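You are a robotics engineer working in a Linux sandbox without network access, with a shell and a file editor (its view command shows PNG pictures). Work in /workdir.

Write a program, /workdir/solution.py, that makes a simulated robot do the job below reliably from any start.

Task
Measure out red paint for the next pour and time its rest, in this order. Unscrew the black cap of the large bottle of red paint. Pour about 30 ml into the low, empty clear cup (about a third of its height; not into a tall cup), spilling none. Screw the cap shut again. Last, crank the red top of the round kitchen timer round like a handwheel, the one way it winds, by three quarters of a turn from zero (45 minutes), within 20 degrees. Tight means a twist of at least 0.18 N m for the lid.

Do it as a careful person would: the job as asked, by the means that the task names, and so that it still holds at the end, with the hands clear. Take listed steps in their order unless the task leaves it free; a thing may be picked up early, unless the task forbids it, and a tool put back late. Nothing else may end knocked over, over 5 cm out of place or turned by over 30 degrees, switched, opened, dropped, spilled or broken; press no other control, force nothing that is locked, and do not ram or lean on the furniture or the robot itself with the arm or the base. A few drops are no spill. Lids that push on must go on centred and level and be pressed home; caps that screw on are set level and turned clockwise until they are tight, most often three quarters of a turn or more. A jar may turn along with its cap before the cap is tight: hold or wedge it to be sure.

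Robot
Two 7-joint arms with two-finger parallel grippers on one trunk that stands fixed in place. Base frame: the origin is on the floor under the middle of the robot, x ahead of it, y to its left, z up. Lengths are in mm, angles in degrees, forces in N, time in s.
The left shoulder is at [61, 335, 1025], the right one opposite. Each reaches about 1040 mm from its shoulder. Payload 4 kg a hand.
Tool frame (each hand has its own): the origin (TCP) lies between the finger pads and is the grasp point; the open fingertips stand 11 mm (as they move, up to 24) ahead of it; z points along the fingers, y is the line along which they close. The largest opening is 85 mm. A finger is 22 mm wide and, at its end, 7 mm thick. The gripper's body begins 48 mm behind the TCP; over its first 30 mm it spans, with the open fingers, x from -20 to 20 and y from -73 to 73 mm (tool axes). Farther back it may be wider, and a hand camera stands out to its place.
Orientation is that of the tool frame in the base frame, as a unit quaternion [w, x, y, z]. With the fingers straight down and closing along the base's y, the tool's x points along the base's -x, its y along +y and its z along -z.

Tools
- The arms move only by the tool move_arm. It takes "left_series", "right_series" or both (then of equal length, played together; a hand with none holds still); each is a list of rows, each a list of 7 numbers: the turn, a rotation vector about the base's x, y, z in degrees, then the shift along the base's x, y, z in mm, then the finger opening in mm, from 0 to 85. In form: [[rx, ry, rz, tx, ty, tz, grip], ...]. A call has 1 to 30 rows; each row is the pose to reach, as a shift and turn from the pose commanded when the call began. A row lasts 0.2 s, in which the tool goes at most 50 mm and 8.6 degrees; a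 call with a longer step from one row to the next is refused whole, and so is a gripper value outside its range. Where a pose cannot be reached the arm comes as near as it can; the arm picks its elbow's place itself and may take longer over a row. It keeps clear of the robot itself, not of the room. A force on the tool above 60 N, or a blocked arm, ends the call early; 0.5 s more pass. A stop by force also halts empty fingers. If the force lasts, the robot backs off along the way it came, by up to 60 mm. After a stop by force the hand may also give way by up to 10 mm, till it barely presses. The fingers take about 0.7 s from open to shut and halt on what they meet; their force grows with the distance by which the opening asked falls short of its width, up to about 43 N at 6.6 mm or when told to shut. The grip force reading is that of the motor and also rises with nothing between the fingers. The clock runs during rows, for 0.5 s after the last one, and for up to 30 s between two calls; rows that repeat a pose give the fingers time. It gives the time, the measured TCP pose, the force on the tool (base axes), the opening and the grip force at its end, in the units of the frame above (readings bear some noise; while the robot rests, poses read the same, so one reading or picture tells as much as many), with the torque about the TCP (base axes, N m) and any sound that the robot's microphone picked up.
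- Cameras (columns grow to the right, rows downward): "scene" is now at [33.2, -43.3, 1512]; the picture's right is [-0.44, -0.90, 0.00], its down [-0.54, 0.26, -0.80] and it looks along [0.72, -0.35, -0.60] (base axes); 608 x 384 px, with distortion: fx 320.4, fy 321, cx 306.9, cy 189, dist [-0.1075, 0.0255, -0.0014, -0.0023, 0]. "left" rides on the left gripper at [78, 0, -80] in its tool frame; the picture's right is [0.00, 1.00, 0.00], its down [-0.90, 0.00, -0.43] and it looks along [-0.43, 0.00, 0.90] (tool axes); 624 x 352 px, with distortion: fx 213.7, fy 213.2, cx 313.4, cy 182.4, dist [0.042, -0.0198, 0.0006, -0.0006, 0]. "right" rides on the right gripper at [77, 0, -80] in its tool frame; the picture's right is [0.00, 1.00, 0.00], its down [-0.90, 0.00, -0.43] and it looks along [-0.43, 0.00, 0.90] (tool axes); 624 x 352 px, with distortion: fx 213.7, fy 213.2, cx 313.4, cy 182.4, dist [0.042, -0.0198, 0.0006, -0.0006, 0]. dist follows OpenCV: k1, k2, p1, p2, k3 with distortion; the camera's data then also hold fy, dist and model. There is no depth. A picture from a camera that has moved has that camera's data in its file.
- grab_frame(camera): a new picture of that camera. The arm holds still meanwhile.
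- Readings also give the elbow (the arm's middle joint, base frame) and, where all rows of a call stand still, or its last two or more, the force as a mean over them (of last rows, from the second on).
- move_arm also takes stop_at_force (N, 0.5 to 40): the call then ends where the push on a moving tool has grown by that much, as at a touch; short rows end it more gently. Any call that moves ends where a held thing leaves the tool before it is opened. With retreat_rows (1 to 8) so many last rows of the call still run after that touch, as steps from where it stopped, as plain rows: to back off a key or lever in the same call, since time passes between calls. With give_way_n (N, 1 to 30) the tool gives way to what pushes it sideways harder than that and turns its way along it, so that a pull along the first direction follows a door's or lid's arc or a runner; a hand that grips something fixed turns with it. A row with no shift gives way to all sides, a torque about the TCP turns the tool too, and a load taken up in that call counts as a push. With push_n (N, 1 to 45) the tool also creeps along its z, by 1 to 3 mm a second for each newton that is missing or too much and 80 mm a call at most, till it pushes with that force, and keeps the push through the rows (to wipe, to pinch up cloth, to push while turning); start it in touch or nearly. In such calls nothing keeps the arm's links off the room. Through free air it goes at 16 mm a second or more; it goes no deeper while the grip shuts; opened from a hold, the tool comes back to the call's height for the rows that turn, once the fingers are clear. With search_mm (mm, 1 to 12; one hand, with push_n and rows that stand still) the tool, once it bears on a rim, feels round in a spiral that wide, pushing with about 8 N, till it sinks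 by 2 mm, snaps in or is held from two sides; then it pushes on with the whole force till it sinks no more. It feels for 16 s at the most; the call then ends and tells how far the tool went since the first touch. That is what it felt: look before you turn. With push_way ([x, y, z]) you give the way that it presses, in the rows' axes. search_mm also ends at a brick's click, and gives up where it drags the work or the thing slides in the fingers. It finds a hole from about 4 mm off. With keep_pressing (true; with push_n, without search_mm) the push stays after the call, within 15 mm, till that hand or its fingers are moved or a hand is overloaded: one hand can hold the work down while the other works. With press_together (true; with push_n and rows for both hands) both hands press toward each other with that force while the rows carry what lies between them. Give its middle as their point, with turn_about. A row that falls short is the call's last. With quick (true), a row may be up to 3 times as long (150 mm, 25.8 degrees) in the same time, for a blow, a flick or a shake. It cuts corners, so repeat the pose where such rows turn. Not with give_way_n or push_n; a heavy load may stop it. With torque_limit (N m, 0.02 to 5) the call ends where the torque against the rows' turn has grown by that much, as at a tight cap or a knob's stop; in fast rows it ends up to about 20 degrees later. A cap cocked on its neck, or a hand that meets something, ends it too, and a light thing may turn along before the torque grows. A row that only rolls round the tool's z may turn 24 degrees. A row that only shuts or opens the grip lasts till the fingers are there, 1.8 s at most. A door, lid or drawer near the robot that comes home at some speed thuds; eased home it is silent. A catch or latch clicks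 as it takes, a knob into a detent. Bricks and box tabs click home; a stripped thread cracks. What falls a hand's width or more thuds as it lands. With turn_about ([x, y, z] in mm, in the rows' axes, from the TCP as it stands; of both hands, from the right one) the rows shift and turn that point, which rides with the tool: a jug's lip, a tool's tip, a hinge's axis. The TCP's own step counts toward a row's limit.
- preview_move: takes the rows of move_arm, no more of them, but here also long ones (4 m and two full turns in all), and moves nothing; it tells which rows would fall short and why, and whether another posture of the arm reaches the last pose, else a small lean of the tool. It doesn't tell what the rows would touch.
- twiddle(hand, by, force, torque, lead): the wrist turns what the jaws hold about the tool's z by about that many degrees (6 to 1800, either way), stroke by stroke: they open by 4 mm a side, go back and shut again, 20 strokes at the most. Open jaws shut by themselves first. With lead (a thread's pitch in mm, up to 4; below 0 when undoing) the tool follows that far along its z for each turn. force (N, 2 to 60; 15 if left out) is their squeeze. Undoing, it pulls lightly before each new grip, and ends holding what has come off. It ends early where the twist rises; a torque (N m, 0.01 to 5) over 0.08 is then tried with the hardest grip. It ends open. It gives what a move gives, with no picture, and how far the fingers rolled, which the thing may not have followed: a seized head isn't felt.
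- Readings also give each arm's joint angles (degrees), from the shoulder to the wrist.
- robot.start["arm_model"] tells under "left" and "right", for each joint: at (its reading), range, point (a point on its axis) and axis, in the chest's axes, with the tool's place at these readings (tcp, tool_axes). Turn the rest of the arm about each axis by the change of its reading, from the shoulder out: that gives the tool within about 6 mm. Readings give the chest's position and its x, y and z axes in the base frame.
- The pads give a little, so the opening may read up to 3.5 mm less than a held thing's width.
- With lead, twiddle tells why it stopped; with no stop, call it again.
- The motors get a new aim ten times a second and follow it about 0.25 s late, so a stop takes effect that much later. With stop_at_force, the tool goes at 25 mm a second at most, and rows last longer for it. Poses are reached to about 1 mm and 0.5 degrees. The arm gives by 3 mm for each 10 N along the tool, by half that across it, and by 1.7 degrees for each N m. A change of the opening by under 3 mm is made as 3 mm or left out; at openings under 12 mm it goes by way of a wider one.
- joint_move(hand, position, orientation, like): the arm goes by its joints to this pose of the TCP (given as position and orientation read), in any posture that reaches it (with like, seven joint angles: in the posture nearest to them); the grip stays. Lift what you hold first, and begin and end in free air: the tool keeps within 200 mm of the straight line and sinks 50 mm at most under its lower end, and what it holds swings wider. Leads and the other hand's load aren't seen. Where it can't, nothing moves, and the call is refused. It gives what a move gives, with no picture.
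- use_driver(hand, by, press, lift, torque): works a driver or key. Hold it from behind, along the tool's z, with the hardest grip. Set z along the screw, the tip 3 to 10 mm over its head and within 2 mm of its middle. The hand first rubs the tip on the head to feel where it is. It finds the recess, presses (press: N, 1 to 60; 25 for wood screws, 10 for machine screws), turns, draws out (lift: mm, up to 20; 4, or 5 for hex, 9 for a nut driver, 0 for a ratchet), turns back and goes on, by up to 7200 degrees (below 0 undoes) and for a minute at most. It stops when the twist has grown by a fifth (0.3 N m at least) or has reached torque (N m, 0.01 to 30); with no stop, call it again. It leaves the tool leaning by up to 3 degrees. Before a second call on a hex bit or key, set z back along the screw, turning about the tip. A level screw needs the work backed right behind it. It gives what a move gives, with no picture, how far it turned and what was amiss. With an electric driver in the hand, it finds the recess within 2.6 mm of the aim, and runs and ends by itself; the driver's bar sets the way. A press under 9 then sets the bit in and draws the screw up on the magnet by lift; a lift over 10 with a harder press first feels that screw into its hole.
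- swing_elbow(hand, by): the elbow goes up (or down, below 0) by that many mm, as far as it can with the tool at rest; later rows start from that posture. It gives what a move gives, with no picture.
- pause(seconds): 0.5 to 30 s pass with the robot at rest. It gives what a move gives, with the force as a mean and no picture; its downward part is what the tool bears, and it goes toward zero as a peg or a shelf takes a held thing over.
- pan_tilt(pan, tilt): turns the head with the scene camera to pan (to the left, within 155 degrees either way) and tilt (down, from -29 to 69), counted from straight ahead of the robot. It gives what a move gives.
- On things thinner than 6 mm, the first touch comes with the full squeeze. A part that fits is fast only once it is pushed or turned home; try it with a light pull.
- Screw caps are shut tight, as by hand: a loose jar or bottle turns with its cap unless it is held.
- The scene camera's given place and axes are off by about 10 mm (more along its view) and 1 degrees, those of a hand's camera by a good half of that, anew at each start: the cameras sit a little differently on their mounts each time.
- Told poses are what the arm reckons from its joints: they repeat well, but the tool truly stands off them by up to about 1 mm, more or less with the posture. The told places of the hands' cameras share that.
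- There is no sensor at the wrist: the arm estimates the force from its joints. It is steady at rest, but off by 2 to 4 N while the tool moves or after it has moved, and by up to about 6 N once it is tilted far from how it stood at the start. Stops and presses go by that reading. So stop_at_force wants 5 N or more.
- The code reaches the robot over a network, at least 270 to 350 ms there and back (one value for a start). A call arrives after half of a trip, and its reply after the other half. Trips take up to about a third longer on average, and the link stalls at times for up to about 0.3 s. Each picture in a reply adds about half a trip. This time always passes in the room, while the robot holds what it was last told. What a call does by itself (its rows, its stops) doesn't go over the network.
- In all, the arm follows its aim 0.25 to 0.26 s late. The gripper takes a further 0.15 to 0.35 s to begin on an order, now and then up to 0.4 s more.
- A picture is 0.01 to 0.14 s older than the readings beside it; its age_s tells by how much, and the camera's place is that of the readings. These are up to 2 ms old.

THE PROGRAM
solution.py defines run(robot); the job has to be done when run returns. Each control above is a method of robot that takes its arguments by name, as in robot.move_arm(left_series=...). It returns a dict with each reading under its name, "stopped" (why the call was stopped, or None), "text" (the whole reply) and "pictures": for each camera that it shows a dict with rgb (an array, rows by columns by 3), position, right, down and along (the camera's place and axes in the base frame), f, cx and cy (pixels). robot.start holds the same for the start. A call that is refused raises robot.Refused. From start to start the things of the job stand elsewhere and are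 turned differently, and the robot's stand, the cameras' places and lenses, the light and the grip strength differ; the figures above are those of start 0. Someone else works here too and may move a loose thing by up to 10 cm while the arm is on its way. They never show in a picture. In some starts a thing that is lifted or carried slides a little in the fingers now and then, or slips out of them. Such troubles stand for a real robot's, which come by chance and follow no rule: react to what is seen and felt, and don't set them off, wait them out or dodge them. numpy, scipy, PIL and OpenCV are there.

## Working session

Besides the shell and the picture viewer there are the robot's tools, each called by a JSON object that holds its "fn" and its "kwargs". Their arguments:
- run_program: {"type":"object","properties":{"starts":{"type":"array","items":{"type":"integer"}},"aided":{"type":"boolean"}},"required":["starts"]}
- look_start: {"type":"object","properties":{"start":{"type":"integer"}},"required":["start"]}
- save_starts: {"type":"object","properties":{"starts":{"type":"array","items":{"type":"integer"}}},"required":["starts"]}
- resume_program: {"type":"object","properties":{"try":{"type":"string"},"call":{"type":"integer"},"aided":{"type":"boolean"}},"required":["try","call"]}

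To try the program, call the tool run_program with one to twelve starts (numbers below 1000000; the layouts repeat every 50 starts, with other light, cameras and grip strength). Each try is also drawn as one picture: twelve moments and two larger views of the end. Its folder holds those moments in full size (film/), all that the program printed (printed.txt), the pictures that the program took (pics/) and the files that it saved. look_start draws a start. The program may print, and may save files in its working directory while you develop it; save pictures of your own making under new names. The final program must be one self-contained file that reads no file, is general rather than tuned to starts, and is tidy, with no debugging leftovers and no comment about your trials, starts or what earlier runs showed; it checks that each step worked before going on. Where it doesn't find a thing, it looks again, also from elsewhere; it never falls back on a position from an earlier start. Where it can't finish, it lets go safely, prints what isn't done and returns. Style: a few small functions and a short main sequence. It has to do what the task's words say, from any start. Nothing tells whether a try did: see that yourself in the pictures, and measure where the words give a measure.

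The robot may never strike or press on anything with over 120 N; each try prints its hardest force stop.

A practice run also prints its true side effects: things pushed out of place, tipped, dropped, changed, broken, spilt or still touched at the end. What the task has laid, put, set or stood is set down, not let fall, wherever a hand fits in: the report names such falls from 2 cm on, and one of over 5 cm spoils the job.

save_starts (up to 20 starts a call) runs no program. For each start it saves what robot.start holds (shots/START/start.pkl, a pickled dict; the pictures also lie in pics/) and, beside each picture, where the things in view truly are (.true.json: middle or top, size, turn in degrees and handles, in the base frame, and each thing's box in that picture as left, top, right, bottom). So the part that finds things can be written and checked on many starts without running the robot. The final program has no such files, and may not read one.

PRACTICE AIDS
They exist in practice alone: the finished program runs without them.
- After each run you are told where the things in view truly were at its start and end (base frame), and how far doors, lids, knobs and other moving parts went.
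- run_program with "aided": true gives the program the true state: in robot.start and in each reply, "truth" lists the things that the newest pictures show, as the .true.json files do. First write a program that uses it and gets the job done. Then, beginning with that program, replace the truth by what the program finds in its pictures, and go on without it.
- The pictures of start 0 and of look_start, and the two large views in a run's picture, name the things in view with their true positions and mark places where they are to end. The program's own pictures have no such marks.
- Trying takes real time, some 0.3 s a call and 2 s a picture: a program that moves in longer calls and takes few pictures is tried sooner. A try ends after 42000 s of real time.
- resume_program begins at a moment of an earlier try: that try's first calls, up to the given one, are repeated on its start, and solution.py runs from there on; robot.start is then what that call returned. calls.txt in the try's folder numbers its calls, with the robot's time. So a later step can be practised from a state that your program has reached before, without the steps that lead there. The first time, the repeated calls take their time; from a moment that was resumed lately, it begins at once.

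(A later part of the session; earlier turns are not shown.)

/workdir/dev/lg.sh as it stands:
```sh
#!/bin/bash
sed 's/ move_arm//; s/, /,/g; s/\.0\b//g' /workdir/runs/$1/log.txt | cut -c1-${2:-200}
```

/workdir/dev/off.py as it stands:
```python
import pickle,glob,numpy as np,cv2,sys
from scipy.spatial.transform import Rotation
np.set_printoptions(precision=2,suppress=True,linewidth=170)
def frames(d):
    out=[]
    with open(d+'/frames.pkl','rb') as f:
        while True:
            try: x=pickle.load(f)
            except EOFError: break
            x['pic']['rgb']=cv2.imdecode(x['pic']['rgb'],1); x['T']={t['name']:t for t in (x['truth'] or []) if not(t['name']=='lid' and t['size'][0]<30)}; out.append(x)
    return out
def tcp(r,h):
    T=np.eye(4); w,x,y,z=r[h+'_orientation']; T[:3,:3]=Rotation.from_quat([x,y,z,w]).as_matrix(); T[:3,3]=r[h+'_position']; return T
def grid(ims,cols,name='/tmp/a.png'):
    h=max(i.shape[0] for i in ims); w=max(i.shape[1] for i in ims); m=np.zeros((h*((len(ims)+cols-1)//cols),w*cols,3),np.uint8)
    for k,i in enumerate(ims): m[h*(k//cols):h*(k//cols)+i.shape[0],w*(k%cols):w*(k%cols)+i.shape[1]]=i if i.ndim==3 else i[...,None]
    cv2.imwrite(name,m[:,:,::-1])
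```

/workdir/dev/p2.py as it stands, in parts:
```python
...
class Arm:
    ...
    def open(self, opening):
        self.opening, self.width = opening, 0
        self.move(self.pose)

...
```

```bash
cd /workdir; cat dev/rec.py; dev/lg.sh 022_start2 230 | sed -n 1,70p
```

```text
import pickle as _pickle, time as _time, traceback as _tb
_log = open('log.txt', 'w')
def log(*a): print(*a, file=_log, flush=True)
class _Rec:
    def __init__(s, robot):
        s._r = robot; s.start = robot.start; s.Refused = robot.Refused; s.last = robot.start; s.n = 0; s.tt = {}; s.f = open('frames.pkl', 'wb')
    def __getattr__(s, name):
        def call(**k):
            try: r = getattr(s._r, name)(**k)
            except s._r.Refused as e:
                log('REFUSED', name, str(e)[:300]); raise
            s.n += 1
            who = '>'.join(f.name for f in _tb.extract_stack() if f.filename.endswith('solution.py') and f.name not in ('call', 'run', '<module>', 'go', 'move'))
            if 'left_position' in r:
                s.last = r
                hs = [k['hand']] if 'hand' in k else [h for h in ('left', 'right') if h + '_series' in k]
                ex = ' / '.join(l for l in r['text'].split('\n') if not l.startswith(('left', 'right', 'chest', 'head', 'time')))
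                log(f"#{s.n} t={r['time']} {who} {name}", *[f"{h} p={r[h+'_position']} F={r[h+'_ft_force']} T={r[h+'_torque']} gap={r[h+'_finger_gap']} J={[round(j) for j in r[h+'_joint angles']]}" for h in hs], ex)
            elif name == 'preview_move': log(f"#{s.n} {who} preview", r['text'][:250])
            for c, p in r.get('pictures', {}).items():
                q = dict(p); q['rgb'] = cv2.imencode('.png', p['rgb'])[1]
                _pickle.dump(dict(n=s.n, who=who, cam=c, pic=q, truth=r.get('truth'), last={a: b for a, b in s.last.items() if a not in ('pictures', 'truth')}), s.f); s.f.flush()
            if r.get('truth'):
                tt = {t['name']: f"{t['name'][:7]} {[round(x) for x in t['centre']]} y{t.get('yaw','')} t{t.get('tilt','')} {t.get('now','')}" for t in r['truth'] if t['name'] in ('large paint bottle', 'clean paint cup', 'dial', 'kitchen timer') or t['name'] == 'lid' and 30 < t['size'][0] < 45}
                new = [v for k, v in tt.items() if s.tt.get(k) != v]; s.tt.update(tt)
                if new: log(f'#{s.n}   truth', '; '.join(new))
            return r
        return call
_run = run
def run(robot):
    _run(_Rec(robot))
#1 t=2.1  left p=[479.7,400.8,1080.2] F=[-1.4,-0.7,2.1] T=[0.09,-0.29,-0.05] gap=85.1 J=[-41,21,-46,81,15,84,176] 
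#1   truth large p [787,146,854] y43 t0 ; clean p [793,48,802] y-71 t0 ; dial [874,-216,828] y t 0; lid [787,146,921] y43 t0 
#2 t=4.6  right p=[479.8,-400.1,1080.5] F=[-0.3,0.8,-0.6] T=[-0.08,-0.16,0.13] gap=85.1 J=[-41,21,-46,80,15,84,176] 
#3 t=10.9 park>travel right p=[479.9,-399.5,1080.9] F=[-1,-0.2,-1] T=[-0.05,-0.23,0.23] gap=85.1 J=[-17,16,-10,81,3,83,11] 
#4 t=16.1 park>travel joint_move right p=[535.4,-425.6,1019.6] F=[1,0.5,-0.2] T=[-0.04,-0.03,-0.31] gap=85.1 J=[-80,15,-68,127,-16,0,34] 
#5 t=17.2 park>travel right p=[520.4,-420.1,1020.3] F=[-0.7,0.2,-1.4] T=[0,-0.28,-0.36] gap=85.1 J=[-87,14,-75,130,-16,0,34] 
#6 t=18.3 travel right p=[535.6,-426.1,1019.2] F=[0.3,-0.6,-1.1] T=[0.06,-0.21,0] gap=85.1 J=[-80,15,-68,127,-15,1,34] 
#7 t=26.4 travel joint_move right p=[839,-285.1,1020] F=[0.7,-1.4,-1.5] T=[0.12,-0.2,0.05] gap=85.1 J=[-7,69,41,43,68,-94,-76] 
#7   truth kitchen [874,-216,797] y172 t0 
#8 t=27.9 travel right p=[839.4,-285.5,935.9] F=[1.4,-0.1,-0.7] T=[0.09,-0.09,0.14] gap=85.1 J=[-7,75,39,45,66,-93,-68] 
#10 t=30.7  right p=[866.4,-230.5,858.5] F=[0.8,-0.5,-1.3] T=[0.12,-0.28,-0.01] gap=46.4 J=[-3,83,40,38,64,-85,-69] 
#11 t=38.7  right p=[858.4,-220.8,855] F=[2.4,0.2,-0.8] T=[-0.01,-0.25,-0.22] gap=47.3 J=[17,68,31,89,26,-64,-37] stops so far: 1 / stopped in row 30 (right hand): the arm was blocked; the commanded pose is now the measured one
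#11   truth dial [875,-216,828] y t 32.8; kitchen [875,-216,797] y173 t0 
#12 t=39.8  right p=[858.4,-220.5,855.2] F=[2.5,-0.6,0.8] T=[-0.05,-0.35,-0.2] gap=46.4 J=[17,68,31,89,26,-64,-37] stops so far: 1
#13 t=41.4 open right p=[858.5,-220.4,854.1] F=[0.8,-0.4,-1.6] T=[0.07,-0.23,-0.03] gap=85.1 J=[17,68,31,89,26,-63,-37] stops so far: 1
#13   truth dial [875,-216,828] y t 32.6
#14 t=42.9  right p=[858.1,-220.8,903.8] F=[1.8,-0.6,-0.6] T=[0.09,-0.17,-0.05] gap=85.1 J=[18,62,33,91,30,-60,-40] stops so far: 1
#14   truth dial [875,-216,828] y t 32.4
S {'stroke': 40,'mid': 35} hand 39.7 d [ 1.   0.  32.4  1. ] [ 2.4  0.2 -0.8] [ -3.  83.  40.  38.  64. -85. -69.] [ 17.  68.  31.  89.  26. -64. -37.] stopped in row 30 (right hand): the arm was blocke
#16 t=45.2 travel right p=[858.3,-221,1020.9] F=[0.1,-1.1,-2.2] T=[0.04,-0.51,-0.2] gap=85.1 J=[19,50,35,90,42,-52,-50] stops so far: 1
#16   truth dial [875,-216,828] y t 32.2
#17 t=48.4 travel joint_move right p=[840.1,-285.4,1019.3] F=[1,-1.2,-0.4] T=[0.19,-0.05,0.14] gap=85.1 J=[-7,69,41,44,68,-94,-75] stops so far: 1
#17   truth dial [875,-216,828] y t 31.9
#18 t=50 travel right p=[840.1,-284.5,935.5] F=[1.8,-1.3,-1.2] T=[0.05,-0.1,0.19] gap=85.1 J=[-6,75,41,46,65,-93,-68] stops so far: 1
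#18   truth dial [875,-216,828] y t 31.7
#19   truth dial [875,-216,828] y t 31.6
#20 t=52.9  right p=[867.4,-230.7,858.4] F=[1.1,-1.9,-1.3] T=[0.14,0.07,0.17] gap=46.4 J=[-3,83,40,38,64,-85,-69] stops so far: 1
#20   truth dial [875,-216,828] y t 31.4
#21 t=61  right p=[859.1,-220.6,856.3] F=[-0.2,-0.6,2.1] T=[0.15,-0.07,-0.03] gap=41.1 J=[17,68,31,89,25,-64,-36] stops so far: 2 / stopped in row 30 (right hand): the arm was blocked; the commanded pose is now the measured one
#21   truth dial [875,-216,828] y t 64.7
#22 t=62.1  right p=[858.9,-219.6,854.8] F=[0.7,-1.3,2] T=[0.01,-0.14,-0.07] gap=46.9 J=[17,68,31,89,25,-63,-36] stops so far: 2
#22   truth dial [875,-215,828] y t 64.7; kitchen [875,-215,797] y173 t0 
#23 t=63.8 open right p=[858.6,-219.9,853.1] F=[0.6,-0.3,-1] T=[0.08,-0.16,-0.02] gap=84.7 J=[17,68,31,89,25,-64,-36] stops so far: 2
#23   truth dial [875,-215,828] y t 64.4
#24 t=65.3  right p=[858.3,-220,903.3] F=[1.5,-0.7,-1.5] T=[0.06,-0.31,-0.16] gap=84.7 J=[18,62,32,91,29,-61,-39] stops so far: 2
#24   truth dial [875,-215,828] y t 64.2
S {'stroke': 40,'mid': 35} hand 39.5 d [ 0.   1.  32.6  0. ] [-0.2 -0.6  2.1] [ -3.  83.  40.  38.  64. -85. -69.] [ 17.  68.  31.  89.  25. -64. -36.] stopped in row 30 (right hand): the arm was blocke
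#26 t=67.7 travel right p=[859,-219.4,1019.9] F=[0.3,-0.5,-1.9] T=[-0.07,-0.15,-0.18] gap=84.7 J=[19,50,35,90,41,-52,-48] stops so far: 2
#26   truth dial [875,-215,828] y t 64
#27 t=72.3 travel joint_move right p=[798.1,-205.8,1020.3] F=[1.7,-0.8,-0.9] T=[-0.18,-0.24,-0.07] gap=84.7 J=[38,43,29,102,-29,-32,0] stops so far: 2
#27   truth dial [875,-215,828] y t 63.5
#28 t=73.8 travel right p=[798.4,-206.5,935.6] F=[0.7,-0.1,-1.2] T=[-0.11,-0.15,0] gap=84.7 J=[36,52,25,103,-28,-42,-6] stops so far: 2
#28   truth dial [875,-215,828] y t 63.4
#29   truth dial [875,-215,828] y t 63.3
#30 t=76.7  right p=[858.7,-212.9,859.3] F=[0.9,0.1,-0.8] T=[-0.03,-0.22,-0.21] gap=46 J=[30,63,24,89,-28,-37,-6] stops so far: 2
#30   truth dial [875,-215,828] y t 63.1
#31 t=84.2  right p=[858.4,-210.1,855.6] F=[-0.3,0.4,3.7] T=[-0.39,-0.02,-0.39] gap=53.2 J=[35,81,17,39,-114,-66,66] stops so far: 3 / stopped in row 30 (right hand): the arm was blocked; the commanded pose is now the measured one
#31   truth dial [866,-225,834] y t 90.6; kitchen [874,-219,805] y164 t18 
#32 t=85.2  right p=[858.3,-210.4,855.8] F=[-0.6,0.3,3.4] T=[-0.46,-0.05,-0.38] gap=53.2 J=[35,81,17,39,-114,-66,66] stops so far: 3
#33 t=87.5 open right p=[858,-210.4,855.1] F=[0,0.8,-1] T=[-0.08,-0.2,-0.23] gap=85.1 J=[35,81,17,40,-114,-66,66] stops so far: 3
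#33   truth dial [883,-218,828] y t 90.3; kitchen [883,-218,797] y156 t0 
#34 t=89  right p=[858.3,-209.6,901.2] F=[0.8,1.3,0] T=[-0.02,-0.01,-0.4] gap=85.1 J=[35,76,16,41,-113,-66,68] stops so far: 3
#34   truth dial [883,-218,828] y t 90.1
S {'stroke': 40,'mid': -35} hand 40.9 d [  8.   -3.   26.8 -17. ] [-0.3  0.4  3.7] [ 30.  63.  24.  89. -28. -37.  -6.] [  35.   81.   17.   39. -114.  -66.   66.] stopped in row 30 (right hand): the arm was blocke
#36 t=91.2 travel right p=[854.8,-212.4,1019.8] F=[-0.1,1.3,-0.1] T=[-0.18,-0.05,-0.29] gap=85.1 J=[34,66,15,42,-114,-68,78] stops so far: 3
#36   truth dial [883,-218,828] y t 89.9
#37 t=96.5 travel joint_move right p=[806.6,-208.6,1020] F=[1.1,0,-0.9] T=[-0.07,-0.27,-0.19] gap=85.1 J=[37,43,28,100,-31,-32,3] stops so far: 3
#37   truth dial [883,-218,828] y t 89.4
#38 t=98.1 travel right p=[806.2,-209,936.4] F=[0.6,0.5,-1.2] T=[-0.19,-0.23,-0.43] gap=85.1 J=[34,52,24,102,-29,-42,-4] stops so far: 3
#38   truth dial [883,-218,828] y t 89.2
#40 t=100.9  right p=[866.4,-216,858.8] F=[0.9,0,-0.3] T=[-0.11,-0.25,-0.37] gap=46.4 J=[29,64,22,87,-29,-36,-4] stops so far: 3
#40   truth dial [883,-218,828] y t 89
#41 t=108.3  right p=[867.9,-205.4,855.9] F=[-1.4,0.5,4.2] T=[-0.08,-0.24,-0.42] gap=47.5 J=[34,81,16,39,-111,-64,61] stops so far: 4 / stopped in row 30 (right hand): the arm was blocked; the commanded pose is now the measured on
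#41   truth dial [885,-217,828] y t 121.6; kitchen [884,-217,798] y155 t2 
#42 t=110  right p=[868,-205,855.4] F=[1.2,1.1,3.9] T=[-0.18,-0.02,-0.53] gap=46.9 J=[34,81,16,39,-111,-64,62] stops so far: 4
#42   truth dial [886,-218,828] y t 121.5; kitchen [886,-218,797] y154 t0 
#43 t=111.7 open right p=[868,-206.3,852.1] F=[0.8,1.4,0.5] T=[-0.24,-0.06,-0.59] gap=85.1 J=[34,81,16,39,-112,-64,62] stops so far: 4
#43   truth dial [886,-217,828] y t 121.2; kitchen [886,-217,797] y154 t0 
#44 t=113.1  right p=[867.6,-205.5,902] F=[0,0.3,-1.2] T=[-0.1,-0.18,-0.26] gap=85.1 J=[34,76,15,42,-111,-64,64] stops so far: 4
#44   truth dial [886,-217,828] y t 121.1
```

```bash
cd /workdir; ls runs/022_start2 runs/022_start2/film | head -40; cat shots/2/*scene*.true.json 2>/dev/null | head -80; ls shots/2 shots/2/pics
```

```text
runs/022_start2:
calls.txt
film
film.png
frames.pkl
log.txt
pics
printed.txt
solution.py

runs/022_start2/film:
00_0s.png
01_16s.png
02_39s.png
03_50s.png
04_68s.png
05_84s.png
06_96s.png
07_115s.png
08_137s.png
09_153s.png
10_176s.png
11_193s.png
shots/2:
pics
start.pkl

shots/2/pics:
000_left.json
000_left.png
000_left.true.json
000_right.json
000_right.png
000_right.true.json
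000_scene.json
000_scene.png
000_scene.true.json
```

```bash
cd /workdir; for f in dev/e[1-6].py; do echo "== $f"; grep -n -i -E "dial|timer" $f | head -14; done; ls runs | head -40 | tr '\n' ' '; python3 -c "
import json
for t in json.load(open('shots/2/pics/000_scene.true.json')):
    if t['name'] in ('dial','kitchen timer'): print(t)
"
```

```text
== dev/e1.py
== dev/e2.py
3:    print('   ',{k:(v['centre'],v.get('yaw'),v.get('now')) for k,v in t.items() if k in('dial','kitchen timer')})
== dev/e3.py
== dev/e4.py
== dev/e5.py
9:    for n,h in(('large paint bottle','left'),('clean paint cup','right'),('dial','right')):
== dev/e6.py
13:    for n in('clean paint cup','dial'):
002_start1 004_start0 005_start0 006_start0 007_start0 008_start0 009_start0 010_start1 010_start3 010_start5 010_start8 011_start4 011_start7 012_start4 012_start7 013_start1 014_start1 015_start1 015_start2 015_start6 016_start1 016_start2 016_start6 017_start1 017_start2 018_start2 018_start3 018_start4 018_start5 018_start6 018_start7 019_start2 020_start1 020_start2 020_start6 020_start7 021_start0 021_start10 021_start11 021_start12 Traceback (most recent call last):
  File "<string>", line 4, in <module>
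    if t['name'] in ('dial','kitchen timer'): print(t)
       ~^^^^^^^^
TypeError: string indices must be integers, not 'str'
```

```bash
cd /workdir; cat dev/lib.py; cat dev/tplan.py; cat dev/scales.py
```

```text
import sys; sys.path.insert(0,'/workdir/dev')
from off import *
def log(*a): print(*a)
exec(''.join(open(f).read() for f in sorted(glob.glob('/workdir/dev/p[0-9].py'))))
def mounts(F):
    M={}
    for h in('left','right'):
        c=[mount_error(f['pic'],tcp(f['last'],h)) for f in [f for f in F if f['cam']==h and f['last'][h+'_finger_gap']>84][:2]]
        if c: M[h]=max(c,key=lambda x:x[1])[0]
    M['scene']=np.eye(4)
    return M
def draw(view,clouds,k=3,col=(0,255,0),im=None):
    if im is None: im=cv2.resize(view.picture['rgb'],None,fx=k,fy=k,interpolation=cv2.INTER_CUBIC)
    for c in clouds:
        for p in view.project(c): cv2.circle(im,tuple(int(x) for x in((p+.5)*k*8-4)),8,col,-1,cv2.LINE_AA,3)
    return im
import sys,time; sys.path.insert(0,'dev')
from off import *
exec(''.join(open(f'dev/p{i}.py').read() for i in range(4)))
class Rb: start=pickle.load(open('shots/0/start.pkl','rb'))
A=(Arm(Rb,'left'),Arm(Rb,'right'))
L=pickle.load(open('dev/lay.pkl','rb'))
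def rm(b,H,s,g):
    H.pose=s; r=plan_route(b,H,g); p=[x[:3,3] for x in r]
    return int(b.room(np.r_[np.linspace(p[0],p[1],50),np.linspace(p[1],p[2],50)]).min())
for s,(e,P) in enumerate(L):
    b=Bench(); b.edge=e; b.places=dict(P); t=time.time()
    H,K=plan_roles(b,A); t1=time.time()-t
    g=plan_grip(b,H,P['bottle']); w=plan_work(b,H,K); r1=rm(b,H,g[1],w[1]); b.places['bottle']=under(w[1][:3,3])
    c=plan_cap_rest(b,K,w[1]); b.places['cap']=c[1]; cp=plan_cap_grip(b,K,c[1])[1]
    p=plan_pour(b,H); p0=poured(H,p[1],0); r2=rm(b,H,w[1],p0); wa=plan_watch(b,K,bearing(p[1][:3,2]))
    w2=plan_work(b,H,K)
    b.places=dict(P); T=plan_strokes(b,A)
    print(f"{s:2} {H.name[0]} g{g[0]:.2f} w{w[0]:.2f} {w[1][:2,3].round()} mv{apart(w[1][:3,3],P['bottle']):4.0f} cap{c[0]:.2f} {c[1][:2].round()} {cp} p{p[0]:.2f} h{bearing(p[1][:3,2]):4.0f} d{b.depth(p0[:3,3]):4.0f} wa{wa[0]:.2f} room {r1} {r2} w2 {w2[0]:.2f} {apart(w2[1][:3,3],w[1][:3,3]):.0f} | T {T[0]:.2f} {T[1][0].name[0]} {T[1][1]:.0f} {T[1][2]} {t1:.0f} {time.time()-t:.0f}s")
exec(open('/workdir/dev/lib.py').read())
import os,re
out=[]
for d in sorted(glob.glob('runs/0[12]*')):
    if int(d[5:8])<18 or not os.path.exists(d+'/frames.pkl'): continue
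    F=frames(d); fs=[f for f in F if f['who']=='wind_timer>look']
    if not fs: continue
    M=mounts(F)
    for f in fs:
        if 'dial' not in f['T']: continue
        v=View(f['pic'],M[f['cam']]); t=f['T']['dial']
        p=fit_parts(v,['dome'],place([*t['centre'][:2],TABLE]),STANDING)[0][:3,3]
        out.append(dict(d=d,n=f['n'],pic=f['pic'],M=M[f['cam']],p=p,now=t['now'],yaw=f['T'].get('kitchen timer',{}).get('yaw')))
pickle.dump(out,open('dev/scales.pkl','wb')); print(len(out))
```

```bash
cd /workdir; cat dev/e2.py; grep -l -E "e2|dial" runs/00*/solution.py; for d in runs/00[2-9]*; do echo == $d; grep -c dial $d/printed.txt; done; cut -c1-260 runs/004_start0/printed.txt | head -50; python3 -c "
import json
d=json.load(open('shots/2/pics/000_scene.true.json'))
print(d.keys())
for t in d['things']:
    if t['name'] in ('dial','kitchen timer'): print(t)
"
```

```text
def tr(b,cam='scene'):
    r=b.call('grab_frame',camera=cam); t=truth(r)
    print('   ',{k:(v['centre'],v.get('yaw'),v.get('now')) for k,v in t.items() if k in('dial','kitchen timer')})
def run(robot):
    b=B(robot)
    T=np.array([700,-502,780.])
    S=tool(10,50)
    r=b.jm('right',T+[0,0,160]-S[:,2]*60,S); print(brief(r,'right'))
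    P=T+[0,0,58]
    r=b.go('right',P-S[:,2]*50,S);r=b.go('right',P,S)
    r=b.go('right',P,S,grip=0); print(short(r,'right')); tr(b,'right')
    r=b.go('right',P,tool(-10,50),turn=5); print(short(r,'right')); tr(b,'right')
    r=b.go('right',P-[0,0,3],tool(-10,50),turn=5); print(short(r,'right'))
    r=b.go('right',P-[0,0,3],tool(-30,50),turn=5); print(short(r,'right')); tr(b,'right')
    r=b.go('right',P-[0,0,6],tool(-30,50),turn=5); print(short(r,'right'))
    r=b.go('right',P-[0,0,6],tool(-50,50),turn=5); print(short(r,'right')); tr(b,'right')
    r=b.go('right',P-[0,0,6],tool(-30,50),turn=5); print(short(r,'right')); tr(b,'right')
    r=b.go('right',P,None,grip=85); print(short(r,'right')); tr(b,'right')
    r=b.go('right',P+[0,0,60],None); tr(b,'right')
    r=b.call('pause',seconds=30); tr(b,'right')
runs/005_start0/solution.py
runs/006_start0/solution.py
== runs/002_start1
== runs/004_start0
2
== runs/005_start0
11
== runs/006_start0
8
== runs/007_start0
0
== runs/008_start0
0
== runs/009_start0
0
[{'name': 'large paint bottle', 'centre': [870.0, 73.0, 854.0], 'size': [51.0, 51.0, 148.0], 'yaw': -131.0, 'tilt': 0, 'foot_top_z': [780.0, 928.0]}, {'name': 'clean paint cup', 'centre': [684.0, -329.0, 802.0], 'size': [71.0, 69.0, 44.0], 'yaw': -29.0, 'tilt'
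time: 3.6
left_position: [438.1, 139.8, 1090.1]
left_orientation: [0.0, 0.0, 1.0, 0.0]
left_ft_force: [-0.8, 0.1, -0.9]
left_torque: [-0.03, -0.16, 0.07]
left_finger_gap: 85.2
left_gripper_force: 0.0
left_joint angles: [6.4, 17.5, -28.3, 79.8, 8.2, 84.8, 145.6]
left_elbow: [182.9, 321.9, 1427.0]
right_position: [700.1, -501.3, 950.1]
right_orientation: [0.0, 0.0, 1.0, 0.002]
right_ft_force: [0.1, -0.5, 0.8]
right_torque: [0.0, 0.05, -0.09]
right_finger_gap: 85.2
right_gripper_force: 0.1
right_joint angles: [-28.9, 69.1, -82.4, 32.8, 72.0, 103.4, 175.4]
right_elbow: [396.9, -529.0, 1180.8]
right joints allow a turn about the tool's z of: [360.0, 0.0]
chest position: [-0.3, 0.0, 1024.7]
chest axes: [[1.0, 0.0, 0.0001], [0.0, 1.0, -0.0001], [-0.0001, 0.0001, 1.0]]
head pan, tilt: [-25.9, 36.7]
dict_keys(['stopped', 'text', 'time', 'left_position', 'left_orientation', 'left_ft_force', 'left_torque', 'left_finger_gap', 'left_gripper_force', 'left_joint angles', 'left_elbow', 'right_position', 'right_orientation', 'right_ft_force', 'right_torque', 'rig
taken
dict_keys(['stopped', 'text', 'taken', 'truth', 'pictures']) ['right']
time: 19.1
left_position: [700.0, 159.9, 949.8]
left_orientation: [0.152, 0.734, -0.175, 0.639]
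left_ft_force: [-2.7, -0.1, -1.3]
left_torque: [0.03, -0.17, 0.52]
left_finger_gap: 85.2
left_gripper_force: 0.0
left_joint angles: [-24.3, 59.5, -42.4, 120.8, 18.3, -61.1, 31.5]
left_elbow: [386.1, 485.0, 1242.1]
right_position: [684.1, -328.3, 1049.6]
right_orientation: [0.001, -0.001, 1.0, -0.001]
right_ft_force: [-0.7, -1.2, 0.4]
right_torque: [0.02, -0.26, -0.02]
right_finger_gap: 85.2
right_gripper_force: 0.1
right_joint angles: [-13.5, 60.3, -81.7, 30.4, 67.5, 111.3, 161.1]
right_elbow: [410.1, -425.1, 1239.1]
chest position: [-0.2, -0.1, 1024.7]
chest axes: [[1.0, 0.0, 0.0], [0.0, 1.0, 0.0], [0.0, 0.0, 1.0]]
head pan, tilt: [-25.9, 36.7]
t=21.2 left p=[790.2, 113.3, 862.1] q=[0.15, 0.732, -0.172, 0.641] F=[-3.9, 0.2, -0.6] T=[0.07, -0.11, 0.57] gap=85.2 gf=0.1 J=[-14.5, 73.8, -38.5, 99.3, 20.8, -56.8, 30.7] stop=None
[{'name': 'large paint bottle', 'centre': [870.0, 73.0, 854.0], 'size': [51.0, 51.0, 148.0], 'yaw': -131.0, 'tilt': 0, 'foot_top_z': [780.0, 928.0]}, {'name': 'clean paint cup', 'centre': [684.0, -329.0, 802.0], 'size': [71.0, 69.0, 44.0], 'yaw': -29.0, 'tilt'
left hand would fall short: row 1 (row 1: the arm is stretched; short by 136.0 mm and 0.0 degrees; no clear posture reaches the last pose from here)
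dict_keys(['time_s', 'things'])
{'name': 'dial', 'centre': [874.0, -216.0, 828.0], 'moves': 'turns', 'axis': [0.0, 0.0, -1.0], 'pivot': [874.0, -216.0, 819.0], 'now': 0.0, 'shut_open': [0.0, 355.0]}grep: runs/002_start1/printed.txt: No such file or directory
```

```bash
cd /workdir; for d in runs/005_start0 runs/006_start0; do echo == $d; cut -c1-200 $d/printed.txt | head -40; tail -32 $d/solution.py; done; grep -h -o "{'name': 'kitchen timer[^}]*}" runs/004_start0/printed.txt | head -1; grep -h -A22 '"kitchen timer"' shots/0/pics/*.true.json | tr -d ' \n' | cut -c1-600
```

```text
== runs/005_start0
t=10.4 right p=[642.6, -486.8, 945.0] q=[0.088, 0.732, -0.093, 0.669] F=[-0.5, 0.1, 0.0] T=[0.15, -0.03, 0.07] gap=85.2 gf=0.1 J=[-29.1, 54.2, -18.0, 134.2, 2.1, -91.2, 15.1] stop=None
t=12.7 right p=[632.0, -483.8, 827.3] q=[0.088, 0.73, -0.1, 0.671] F=[0.4, 0.3, 0.0] T=[0.17, -0.16, 0.02] gap=85.2 gf=0.1 J=[-26.3, 75.2, -13.1, 128.5, 6.6, -106.7, 15.0] stop=None
    {'dial': ([700.0, -502.0, 828.0], None, 0.0), 'kitchen timer': ([700.0, -502.0, 797.0], 20.0, None)}
t=19.1 right p=[657.2, -518.2, 883.5] q=[-0.058, 0.925, 0.161, 0.339] F=[0.0, -1.1, 1.4] T=[0.25, -0.05, 0.17] gap=85.2 gf=0.0 J=[-28.6, 39.4, 5.3, 97.5, 111.0, -36.5, -72.6] stop=None
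    {'dial': ([700.0, -502.0, 828.0], None, 0.0), 'kitchen timer': ([700.0, -502.0, 797.0], 20.0, None)}
t=21.6 right p=[700.1, -500.7, 827.4] q=[-0.06, 0.926, 0.164, 0.336] F=[0.0, -0.2, 1.8] T=[0.08, -0.16, 0.07] gap=85.2 gf=0.0 J=[-26.0, 47.8, 3.1, 92.5, 106.2, -32.0, -69.6] stop=None
    {'dial': ([700.0, -502.0, 828.0], None, 0.0), 'kitchen timer': ([700.0, -502.0, 797.0], 20.0, None)}
t=24.2 right p=[700.2, -502.0, 826.7] q=[-0.061, 0.925, 0.165, 0.337] F=[0.5, 0.9, 2.4] T=[-0.27, 0.2, 0.04] gap=62.1 gf=42.5 J=[-26.1, 48.0, 3.2, 92.3, 106.3, -32.3, -69.5] stop=None
t=26.0 right p=[700.2, -502.0, 826.7] q=[-0.061, 0.925, 0.165, 0.337] F=[0.2, 1.0, 2.2] T=[-0.3, 0.17, 0.02] gap=62.1 gf=42.6 J=[-26.2, 48.0, 3.2, 92.3, 106.3, -32.3, -69.5] stop=None
    {'dial': ([700.0, -503.0, 828.0], None, 0.1), 'kitchen timer': ([700.0, -503.0, 797.0], 20.0, None)}
t=28.4 right p=[699.3, -501.5, 826.7] q=[0.0, 0.939, -0.001, 0.344] F=[0.8, -0.2, 0.6] T=[0.05, 0.02, 0.03] gap=62.1 gf=42.5 J=[-20.9, 44.7, 0.8, 101.3, 73.2, -14.6, -56.5] stop=None
    {'dial': ([699.0, -502.0, 828.0], None, 0.1), 'kitchen timer': ([699.0, -502.0, 797.0], 0.0, None)}
t=30.6 right p=[700.4, -503.2, 827.1] q=[0.062, 0.927, -0.164, 0.333] F=[0.9, -0.7, 0.0] T=[0.18, 0.1, 0.04] gap=62.1 gf=42.5 J=[-1.3, 44.8, 17.8, 102.6, 44.5, -7.8, -56.6] stop=None
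    {'dial': ([700.0, -503.0, 828.0], None, 0.1), 'kitchen timer': ([700.0, -503.0, 798.0], -20.0, None)}
t=33.5 right p=[699.9, -502.7, 827.4] q=[0.115, 0.883, -0.32, 0.325] F=[0.9, 1.2, -0.1] T=[0.02, 0.07, -0.09] gap=62.1 gf=42.1 J=[13.3, 48.7, 30.0, 98.8, 28.8, 3.6, -67.2] stop=None
    {'dial': ([700.0, -503.0, 829.0], None, 0.1), 'kitchen timer': ([700.0, -503.0, 798.0], -40.0, None)}
t=35.9 right p=[699.5, -501.0, 826.7] q=[0.171, 0.813, -0.473, 0.295] F=[1.9, 0.9, -0.1] T=[-0.05, 0.04, -0.03] gap=62.1 gf=42.4 J=[18.4, 53.8, 32.6, 86.9, 21.3, 25.5, -80.6] stop=None
    {'dial': ([699.0, -502.0, 828.0], None, 0.1), 'kitchen timer': ([699.0, -502.0, 798.0], -60.0, None)}
t=38.0 right p=[700.5, -502.7, 828.0] q=[0.171, 0.813, -0.473, 0.295] F=[0.8, 0.7, -0.5] T=[0.08, -0.07, 0.15] gap=85.2 gf=0.1 J=[18.1, 53.7, 32.4, 86.6, 21.3, 25.7, -80.3] stop=None
    {'dial': ([701.0, -502.0, 828.0], None, 0.1), 'kitchen timer': ([701.0, -502.0, 797.0], -60.0, None)}
    {'dial': ([701.0, -502.0, 828.0], None, 0.1), 'kitchen timer': ([701.0, -502.0, 797.0], -60.0, None)}
    {'dial': ([701.0, -502.0, 828.0], None, 0.1), 'kitchen timer': ([701.0, -502.0, 797.0], -60.0, None)}
        if n>30:
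            s.go(h,p0+d/2,Rot.from_rotvec(np.radians(rv/2)).as_matrix()@R0,step=step,turn=turn,**k); return s.go(h,p,R,step=step,turn=turn,**k)
        rows=[[*(rv*i/n).tolist(),*(d*i/n).tolist(),s.grip[h]] for i in range(1,n+1)]
        return s.call('move_arm',**{h+'_series':rows},**k)
    def jm(s,h,p,R,**k):
        return s.call('joint_move',hand=h,position=[float(v) for v in p],orientation=quat(R),**k)
def truth(r):
    return {t['name']:t for t in r.get('truth',[])}
def tool(az,pitch):
    a,p=np.radians([az,pitch]); z=[np.cos(a)*np.cos(p),np.sin(a)*np.cos(p),-np.sin(p)]
    return frame(z,[np.cos(a)*np.sin(p),np.sin(a)*np.sin(p),np.cos(p)])
def tr(b,cam='scene'):
    r=b.call('grab_frame',camera=cam); t=truth(r)
    print('   ',{k:(v['centre'],v.get('yaw'),v.get('now')) for k,v in t.items() if k in('dial','kitchen timer')})
def run(robot):
    b=B(robot)
    T=np.array([700,-502,780.])
    S=tool(-15,5)
    r=b.jm('right',T+[0,0,160]-S[:,2]*60,S); print(brief(r,'right'))
    r=b.go('right',T+[0,0,-20+60]-S[:,2]*70,S); print(brief(r,'right')); tr(b,'right')
    r=b.go('right',T+[0,0,130]-S[:,2]*70,S)
    S=tool(20,50)
    r=b.go('right',T+[0,0,50]-S[:,2]*70,S); print(brief(r,'right')); tr(b,'right')
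    P=T+[0,0,47]
    r=b.go('right',P,S); print(brief(r,'right')); tr(b,'right')
    r=b.go('right',P,S,grip=0); print(brief(r,'right'))
    r=b.call('pause',seconds=1); print(brief(r,'right')); tr(b,'right')
    for az in (0,-20,-40,-60):
        r=b.go('right',P,tool(az,50),turn=5); print(brief(r,'right')); tr(b,'right')
    r=b.go('right',P,None,grip=85); print(brief(r,'right')); tr(b,'right')
    r=b.go('right',P+[0,0,60],None); tr(b,'right')
    r=b.call('pause',seconds=30); tr(b,'right')
== runs/006_start0
t=4.8 right p=[662.1, -508.2, 985.6] q=[-0.029, 0.936, 0.081, 0.341] F=[-0.1, 0.8, 1.3] T=[0.06, 0.05, -0.04] gap=85.2 gf=0.1 J=[-37.1, 28.8, -13.9, 95.5, -36.1, 27.8, 64.8] stop=None
t=9.5 p=[699.8, -502.2, 839.6] F=[1.0, 0.5, 3.3] T=[-0.07, 0.19, 0.08] gap=61.2 gf=42.7 stop=None
    {'dial': ([701.0, -503.0, 828.0], None, 0.1), 'kitchen timer': ([701.0, -503.0, 797.0], 20.0, None)}
t=11.8 p=[699.9, -501.0, 839.8] F=[-0.9, 1.1, 4.1] T=[0.31, -0.19, -0.08] gap=61.2 gf=42.5 stop=None
    {'dial': ([701.0, -502.0, 828.0], None, 3.1), 'kitchen timer': ([701.0, -502.0, 797.0], 4.0, None)}
t=13.4 p=[700.2, -501.8, 839.4] F=[-4.3, 1.7, 10.4] T=[0.23, -0.1, 0.0] gap=61.2 gf=42.8 stop=None
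t=15.1 p=[700.9, -502.2, 839.4] F=[-2.8, 3.0, 14.7] T=[-0.06, -0.09, 0.1] gap=61.2 gf=43.0 stop=None
    {'dial': ([702.0, -503.0, 828.0], None, 21.5), 'kitchen timer': ([702.0, -503.0, 797.0], 2.0, None)}
t=16.7 p=[701.4, -502.6, 839.4] F=[-5.0, 2.6, 24.2] T=[0.18, 0.05, -0.1] gap=61.2 gf=42.3 stop=None
t=18.5 p=[701.6, -502.4, 839.2] F=[-5.8, 1.5, 31.8] T=[0.3, -0.23, 0.15] gap=61.2 gf=42.3 stop=None
    {'dial': ([702.0, -504.0, 828.0], None, 42.0), 'kitchen timer': ([702.0, -504.0, 797.0], 2.0, None)}
t=20.7 p=[701.2, -502.4, 838.7] F=[-7.7, 2.6, 40.8] T=[0.31, 0.09, 0.21] gap=61.2 gf=43.0 stop=None
    {'dial': ([703.0, -504.0, 828.0], None, 23.0), 'kitchen timer': ([703.0, -504.0, 797.0], 2.0, None)}
t=22.8 p=[695.2, -501.1, 805.6] F=[0.9, 0.3, 0.9] T=[0.16, 0.14, -0.01] gap=85.2 gf=0.0 stop=None
    {'dial': ([702.0, -504.0, 828.0], None, 23.0), 'kitchen timer': ([702.0, -504.0, 797.0], 2.0, None)}
    {'dial': ([702.0, -504.0, 828.0], None, 22.8), 'kitchen timer': ([702.0, -504.0, 797.0], 2.0, None)}
    {'dial': ([702.0, -504.0, 828.0], None, 19.6), 'kitchen timer': ([702.0, -504.0, 797.0], 2.0, None)}
            s.go(h,p0+d/2,Rot.from_rotvec(np.radians(rv/2)).as_matrix()@R0,step=step,turn=turn,**k); return s.go(h,p,R,step=step,turn=turn,**k)
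        rows=[[*(rv*i/n).tolist(),*(d*i/n).tolist(),s.grip[h]] for i in range(1,n+1)]
        return s.call('move_arm',**{h+'_series':rows},**k)
    def jm(s,h,p,R,**k):
        return s.call('joint_move',hand=h,position=[float(v) for v in p],orientation=quat(R),**k)
def truth(r):
    return {t['name']:t for t in r.get('truth',[])}
def tool(az,pitch):
    a,p=np.radians([az,pitch]); z=[np.cos(a)*np.cos(p),np.sin(a)*np.cos(p),-np.sin(p)]
    return frame(z,[np.cos(a)*np.sin(p),np.sin(a)*np.sin(p),np.cos(p)])
def short(r,h):
    return f"t={r['time']} p={r[h+'_position']} F={r[h+'_ft_force']} T={r[h+'_torque']} gap={r[h+'_finger_gap']} gf={r[h+'_gripper_force']} stop={r['stopped']}"
def tr(b,cam='scene'):
    r=b.call('grab_frame',camera=cam); t=truth(r)
    print('   ',{k:(v['centre'],v.get('yaw'),v.get('now')) for k,v in t.items() if k in('dial','kitchen timer')})
def run(robot):
    b=B(robot)
    T=np.array([700,-502,780.])
    S=tool(10,50)
    r=b.jm('right',T+[0,0,160]-S[:,2]*60,S); print(brief(r,'right'))
    P=T+[0,0,58]
    r=b.go('right',P-S[:,2]*50,S);r=b.go('right',P,S)
    r=b.go('right',P,S,grip=0); print(short(r,'right')); tr(b,'right')
    r=b.go('right',P,tool(-10,50),turn=5); print(short(r,'right')); tr(b,'right')
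    r=b.go('right',P-[0,0,3],tool(-10,50),turn=5); print(short(r,'right'))
    r=b.go('right',P-[0,0,3],tool(-30,50),turn=5); print(short(r,'right')); tr(b,'right')
    r=b.go('right',P-[0,0,6],tool(-30,50),turn=5); print(short(r,'right'))
    r=b.go('right',P-[0,0,6],tool(-50,50),turn=5); print(short(r,'right')); tr(b,'right')
    r=b.go('right',P-[0,0,6],tool(-30,50),turn=5); print(short(r,'right')); tr(b,'right')
    r=b.go('right',P,None,grip=85); print(short(r,'right')); tr(b,'right')
    r=b.go('right',P+[0,0,60],None); tr(b,'right')
    r=b.call('pause',seconds=30); tr(b,'right')
{'name': 'kitchen timer', 'centre': [700.0, -502.0, 797.0], 'size': [62.0, 62.0, 34.0], 'yaw': 20.0, 'tilt': 0, 'foot_top_z': [780.0, 814.0]}
```

```bash
cd /workdir; for d in 011_start4 012_start4 013_start1 014_start1 015_start1 016_start1 017_start1 018_start2; do echo "== $d"; sed -n '/^def crank/,/^def wind/p' runs/$d/solution.py | head -24 | md5sum; done; for d in 011_start4 013_start1 015_start1 016_start1; do echo "== $d"; grep -n -E "def (crank|wind|on_dial|stroke)" runs/$d/solution.py; done
```

```text
== 011_start4
d41d8cd98f00b204e9800998ecf8427e  -
== 012_start4
d41d8cd98f00b204e9800998ecf8427e  -
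== 013_start1
d41d8cd98f00b204e9800998ecf8427e  -
== 014_start1
d41d8cd98f00b204e9800998ecf8427e  -
== 015_start1
d41d8cd98f00b204e9800998ecf8427e  -
== 016_start1
d41d8cd98f00b204e9800998ecf8427e  -
== 017_start1
d41d8cd98f00b204e9800998ecf8427e  -
== 018_start2
5f6dbe5030fd8b2cf5b67ff73cd45904  -
== 011_start4
== 013_start1
624:def wind_timer(bench, arms):
== 015_start1
632:def wind_timer(bench, arms):
== 016_start1
632:def wind_timer(bench, arms):
```

```bash
cd /workdir; for d in 013_start1 016_start1 017_start1; do echo "== $d"; sed -n '/^def wind_timer/,/^def run/p' runs/$d/solution.py | head -42; done; grep -h -E "wind_timer|truth.*dial|wound" runs/016_start1/log.txt | sed 's/ move_arm//; s/, /,/g; s/\.0\b//g' | cut -c1-210 | tail -50
```

```text
== 013_start1
def wind_timer(bench, arms):
    arm = min(arms, key=lambda arm: plan_strokes(bench, arm)[0])
    first, pitch = plan_strokes(bench, arm)[1]
    arm.travel(backed(aim(bench.places["timer"] + DIAL_HEIGHT * UP, first, pitch), 50))
    turned = 0
    while turned < TIMER_TURN - 3:
        find(bench, arm, "timer")
        dial = bench.places["timer"] + DIAL_HEIGHT * UP
        start = aim(dial, first, pitch)
        arm.go(backed(start, 40), start, step=15)
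        if not 58 < arm.grip(0) < 64:
            raise Trouble("the timer could not be gripped")
        before = arm.measured()
        end = aim(dial, first - min(STROKE + 2, TIMER_TURN + 4 - turned), pitch)
        arm.move(*[start] * 6, end, turn_step=4, push_n=20, push_way=[0, 0, -1])
        turned -= change(before, arm.measured())[1][2]
        log('turned', turned)  # DEBUG
        arm.grip(85)
        arm.go(backed(end, 40), backed(start, 50))
    arm.look()
    arm.park()


def run(robot):
== 016_start1
def wind_timer(bench, arms):
    arm = min(arms, key=lambda arm: plan_strokes(bench, arm)[0])
    first, pitch = plan_strokes(bench, arm)[1]
    arm.travel(backed(aim(bench.places["timer"] + DIAL_HEIGHT * UP, first, pitch), 50))
    turned = 0
    while turned < TIMER_TURN - 3:
        find(bench, arm, "timer")
        dial = bench.places["timer"] + DIAL_HEIGHT * UP
        start = aim(dial, first, pitch)
        arm.go(backed(start, 40), start, step=15)
        if not 58 < arm.grip(0) < 64:
            raise Trouble("the timer could not be gripped")
        before = arm.measured()
        end = aim(dial, first - min(STROKE + 2, TIMER_TURN + 4 - turned), pitch)
        arm.move(*[start] * 6, end, turn_step=4, push_n=20, push_way=[0, 0, -1])
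        turned -= change(before, arm.measured())[1][2]
        log('turned', turned)  # DEBUG
        arm.grip(85)
        arm.go(backed(end, 40), backed(start, 50))
    arm.look()
    arm.park()


def run(robot):
== 017_start1
def wind_timer(bench, arms):
    arm = min(arms, key=lambda arm: plan_strokes(bench, arm)[0])
    first, pitch = plan_strokes(bench, arm)[1]
    arm.travel(backed(aim(bench.places["timer"] + DIAL_HEIGHT * UP, first, pitch), 50))
    turned = 0
    while turned < TIMER_TURN - 3:
        find(bench, arm, "timer")
        dial = bench.places["timer"] + DIAL_HEIGHT * UP
        start = aim(dial, first, pitch)
        arm.go(backed(start, 40), start, step=15)
        if not 58 < arm.grip(0) < 64:
            raise Trouble("the timer could not be gripped")
        before = arm.measured()
        end = aim(dial, first - min(STROKE + 2, TIMER_TURN + 4 - turned), pitch)
        arm.move(*[start] * 6, end, turn_step=4, push_n=20, push_way=[0, 0, -1])
        turned -= change(before, arm.measured())[1][2]
        log('turned', turned)  # DEBUG
        arm.grip(85)
        arm.go(backed(end, 40), backed(start, 50))
    arm.look()
    arm.park()


def run(robot):
#1   truth large p [833,279,854] y-167 t0 ; clean p [720,4,802] y22 t0 ; dial [796,-336,828] y t 0; lid [833,279,921] y-167 t0 
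#8   truth dial [796,-336,828] y t -0
#9   truth dial [799,-339,834] y t 66.8; kitchen [799,-339,803] y-44 t1 
#10   truth dial [816,-338,904] y t 66.7; kitchen [816,-337,874] y-44 t1 
#11   truth dial [804,-333,867] y t 66.7; kitchen [788,-342,843] y13 t38 
```

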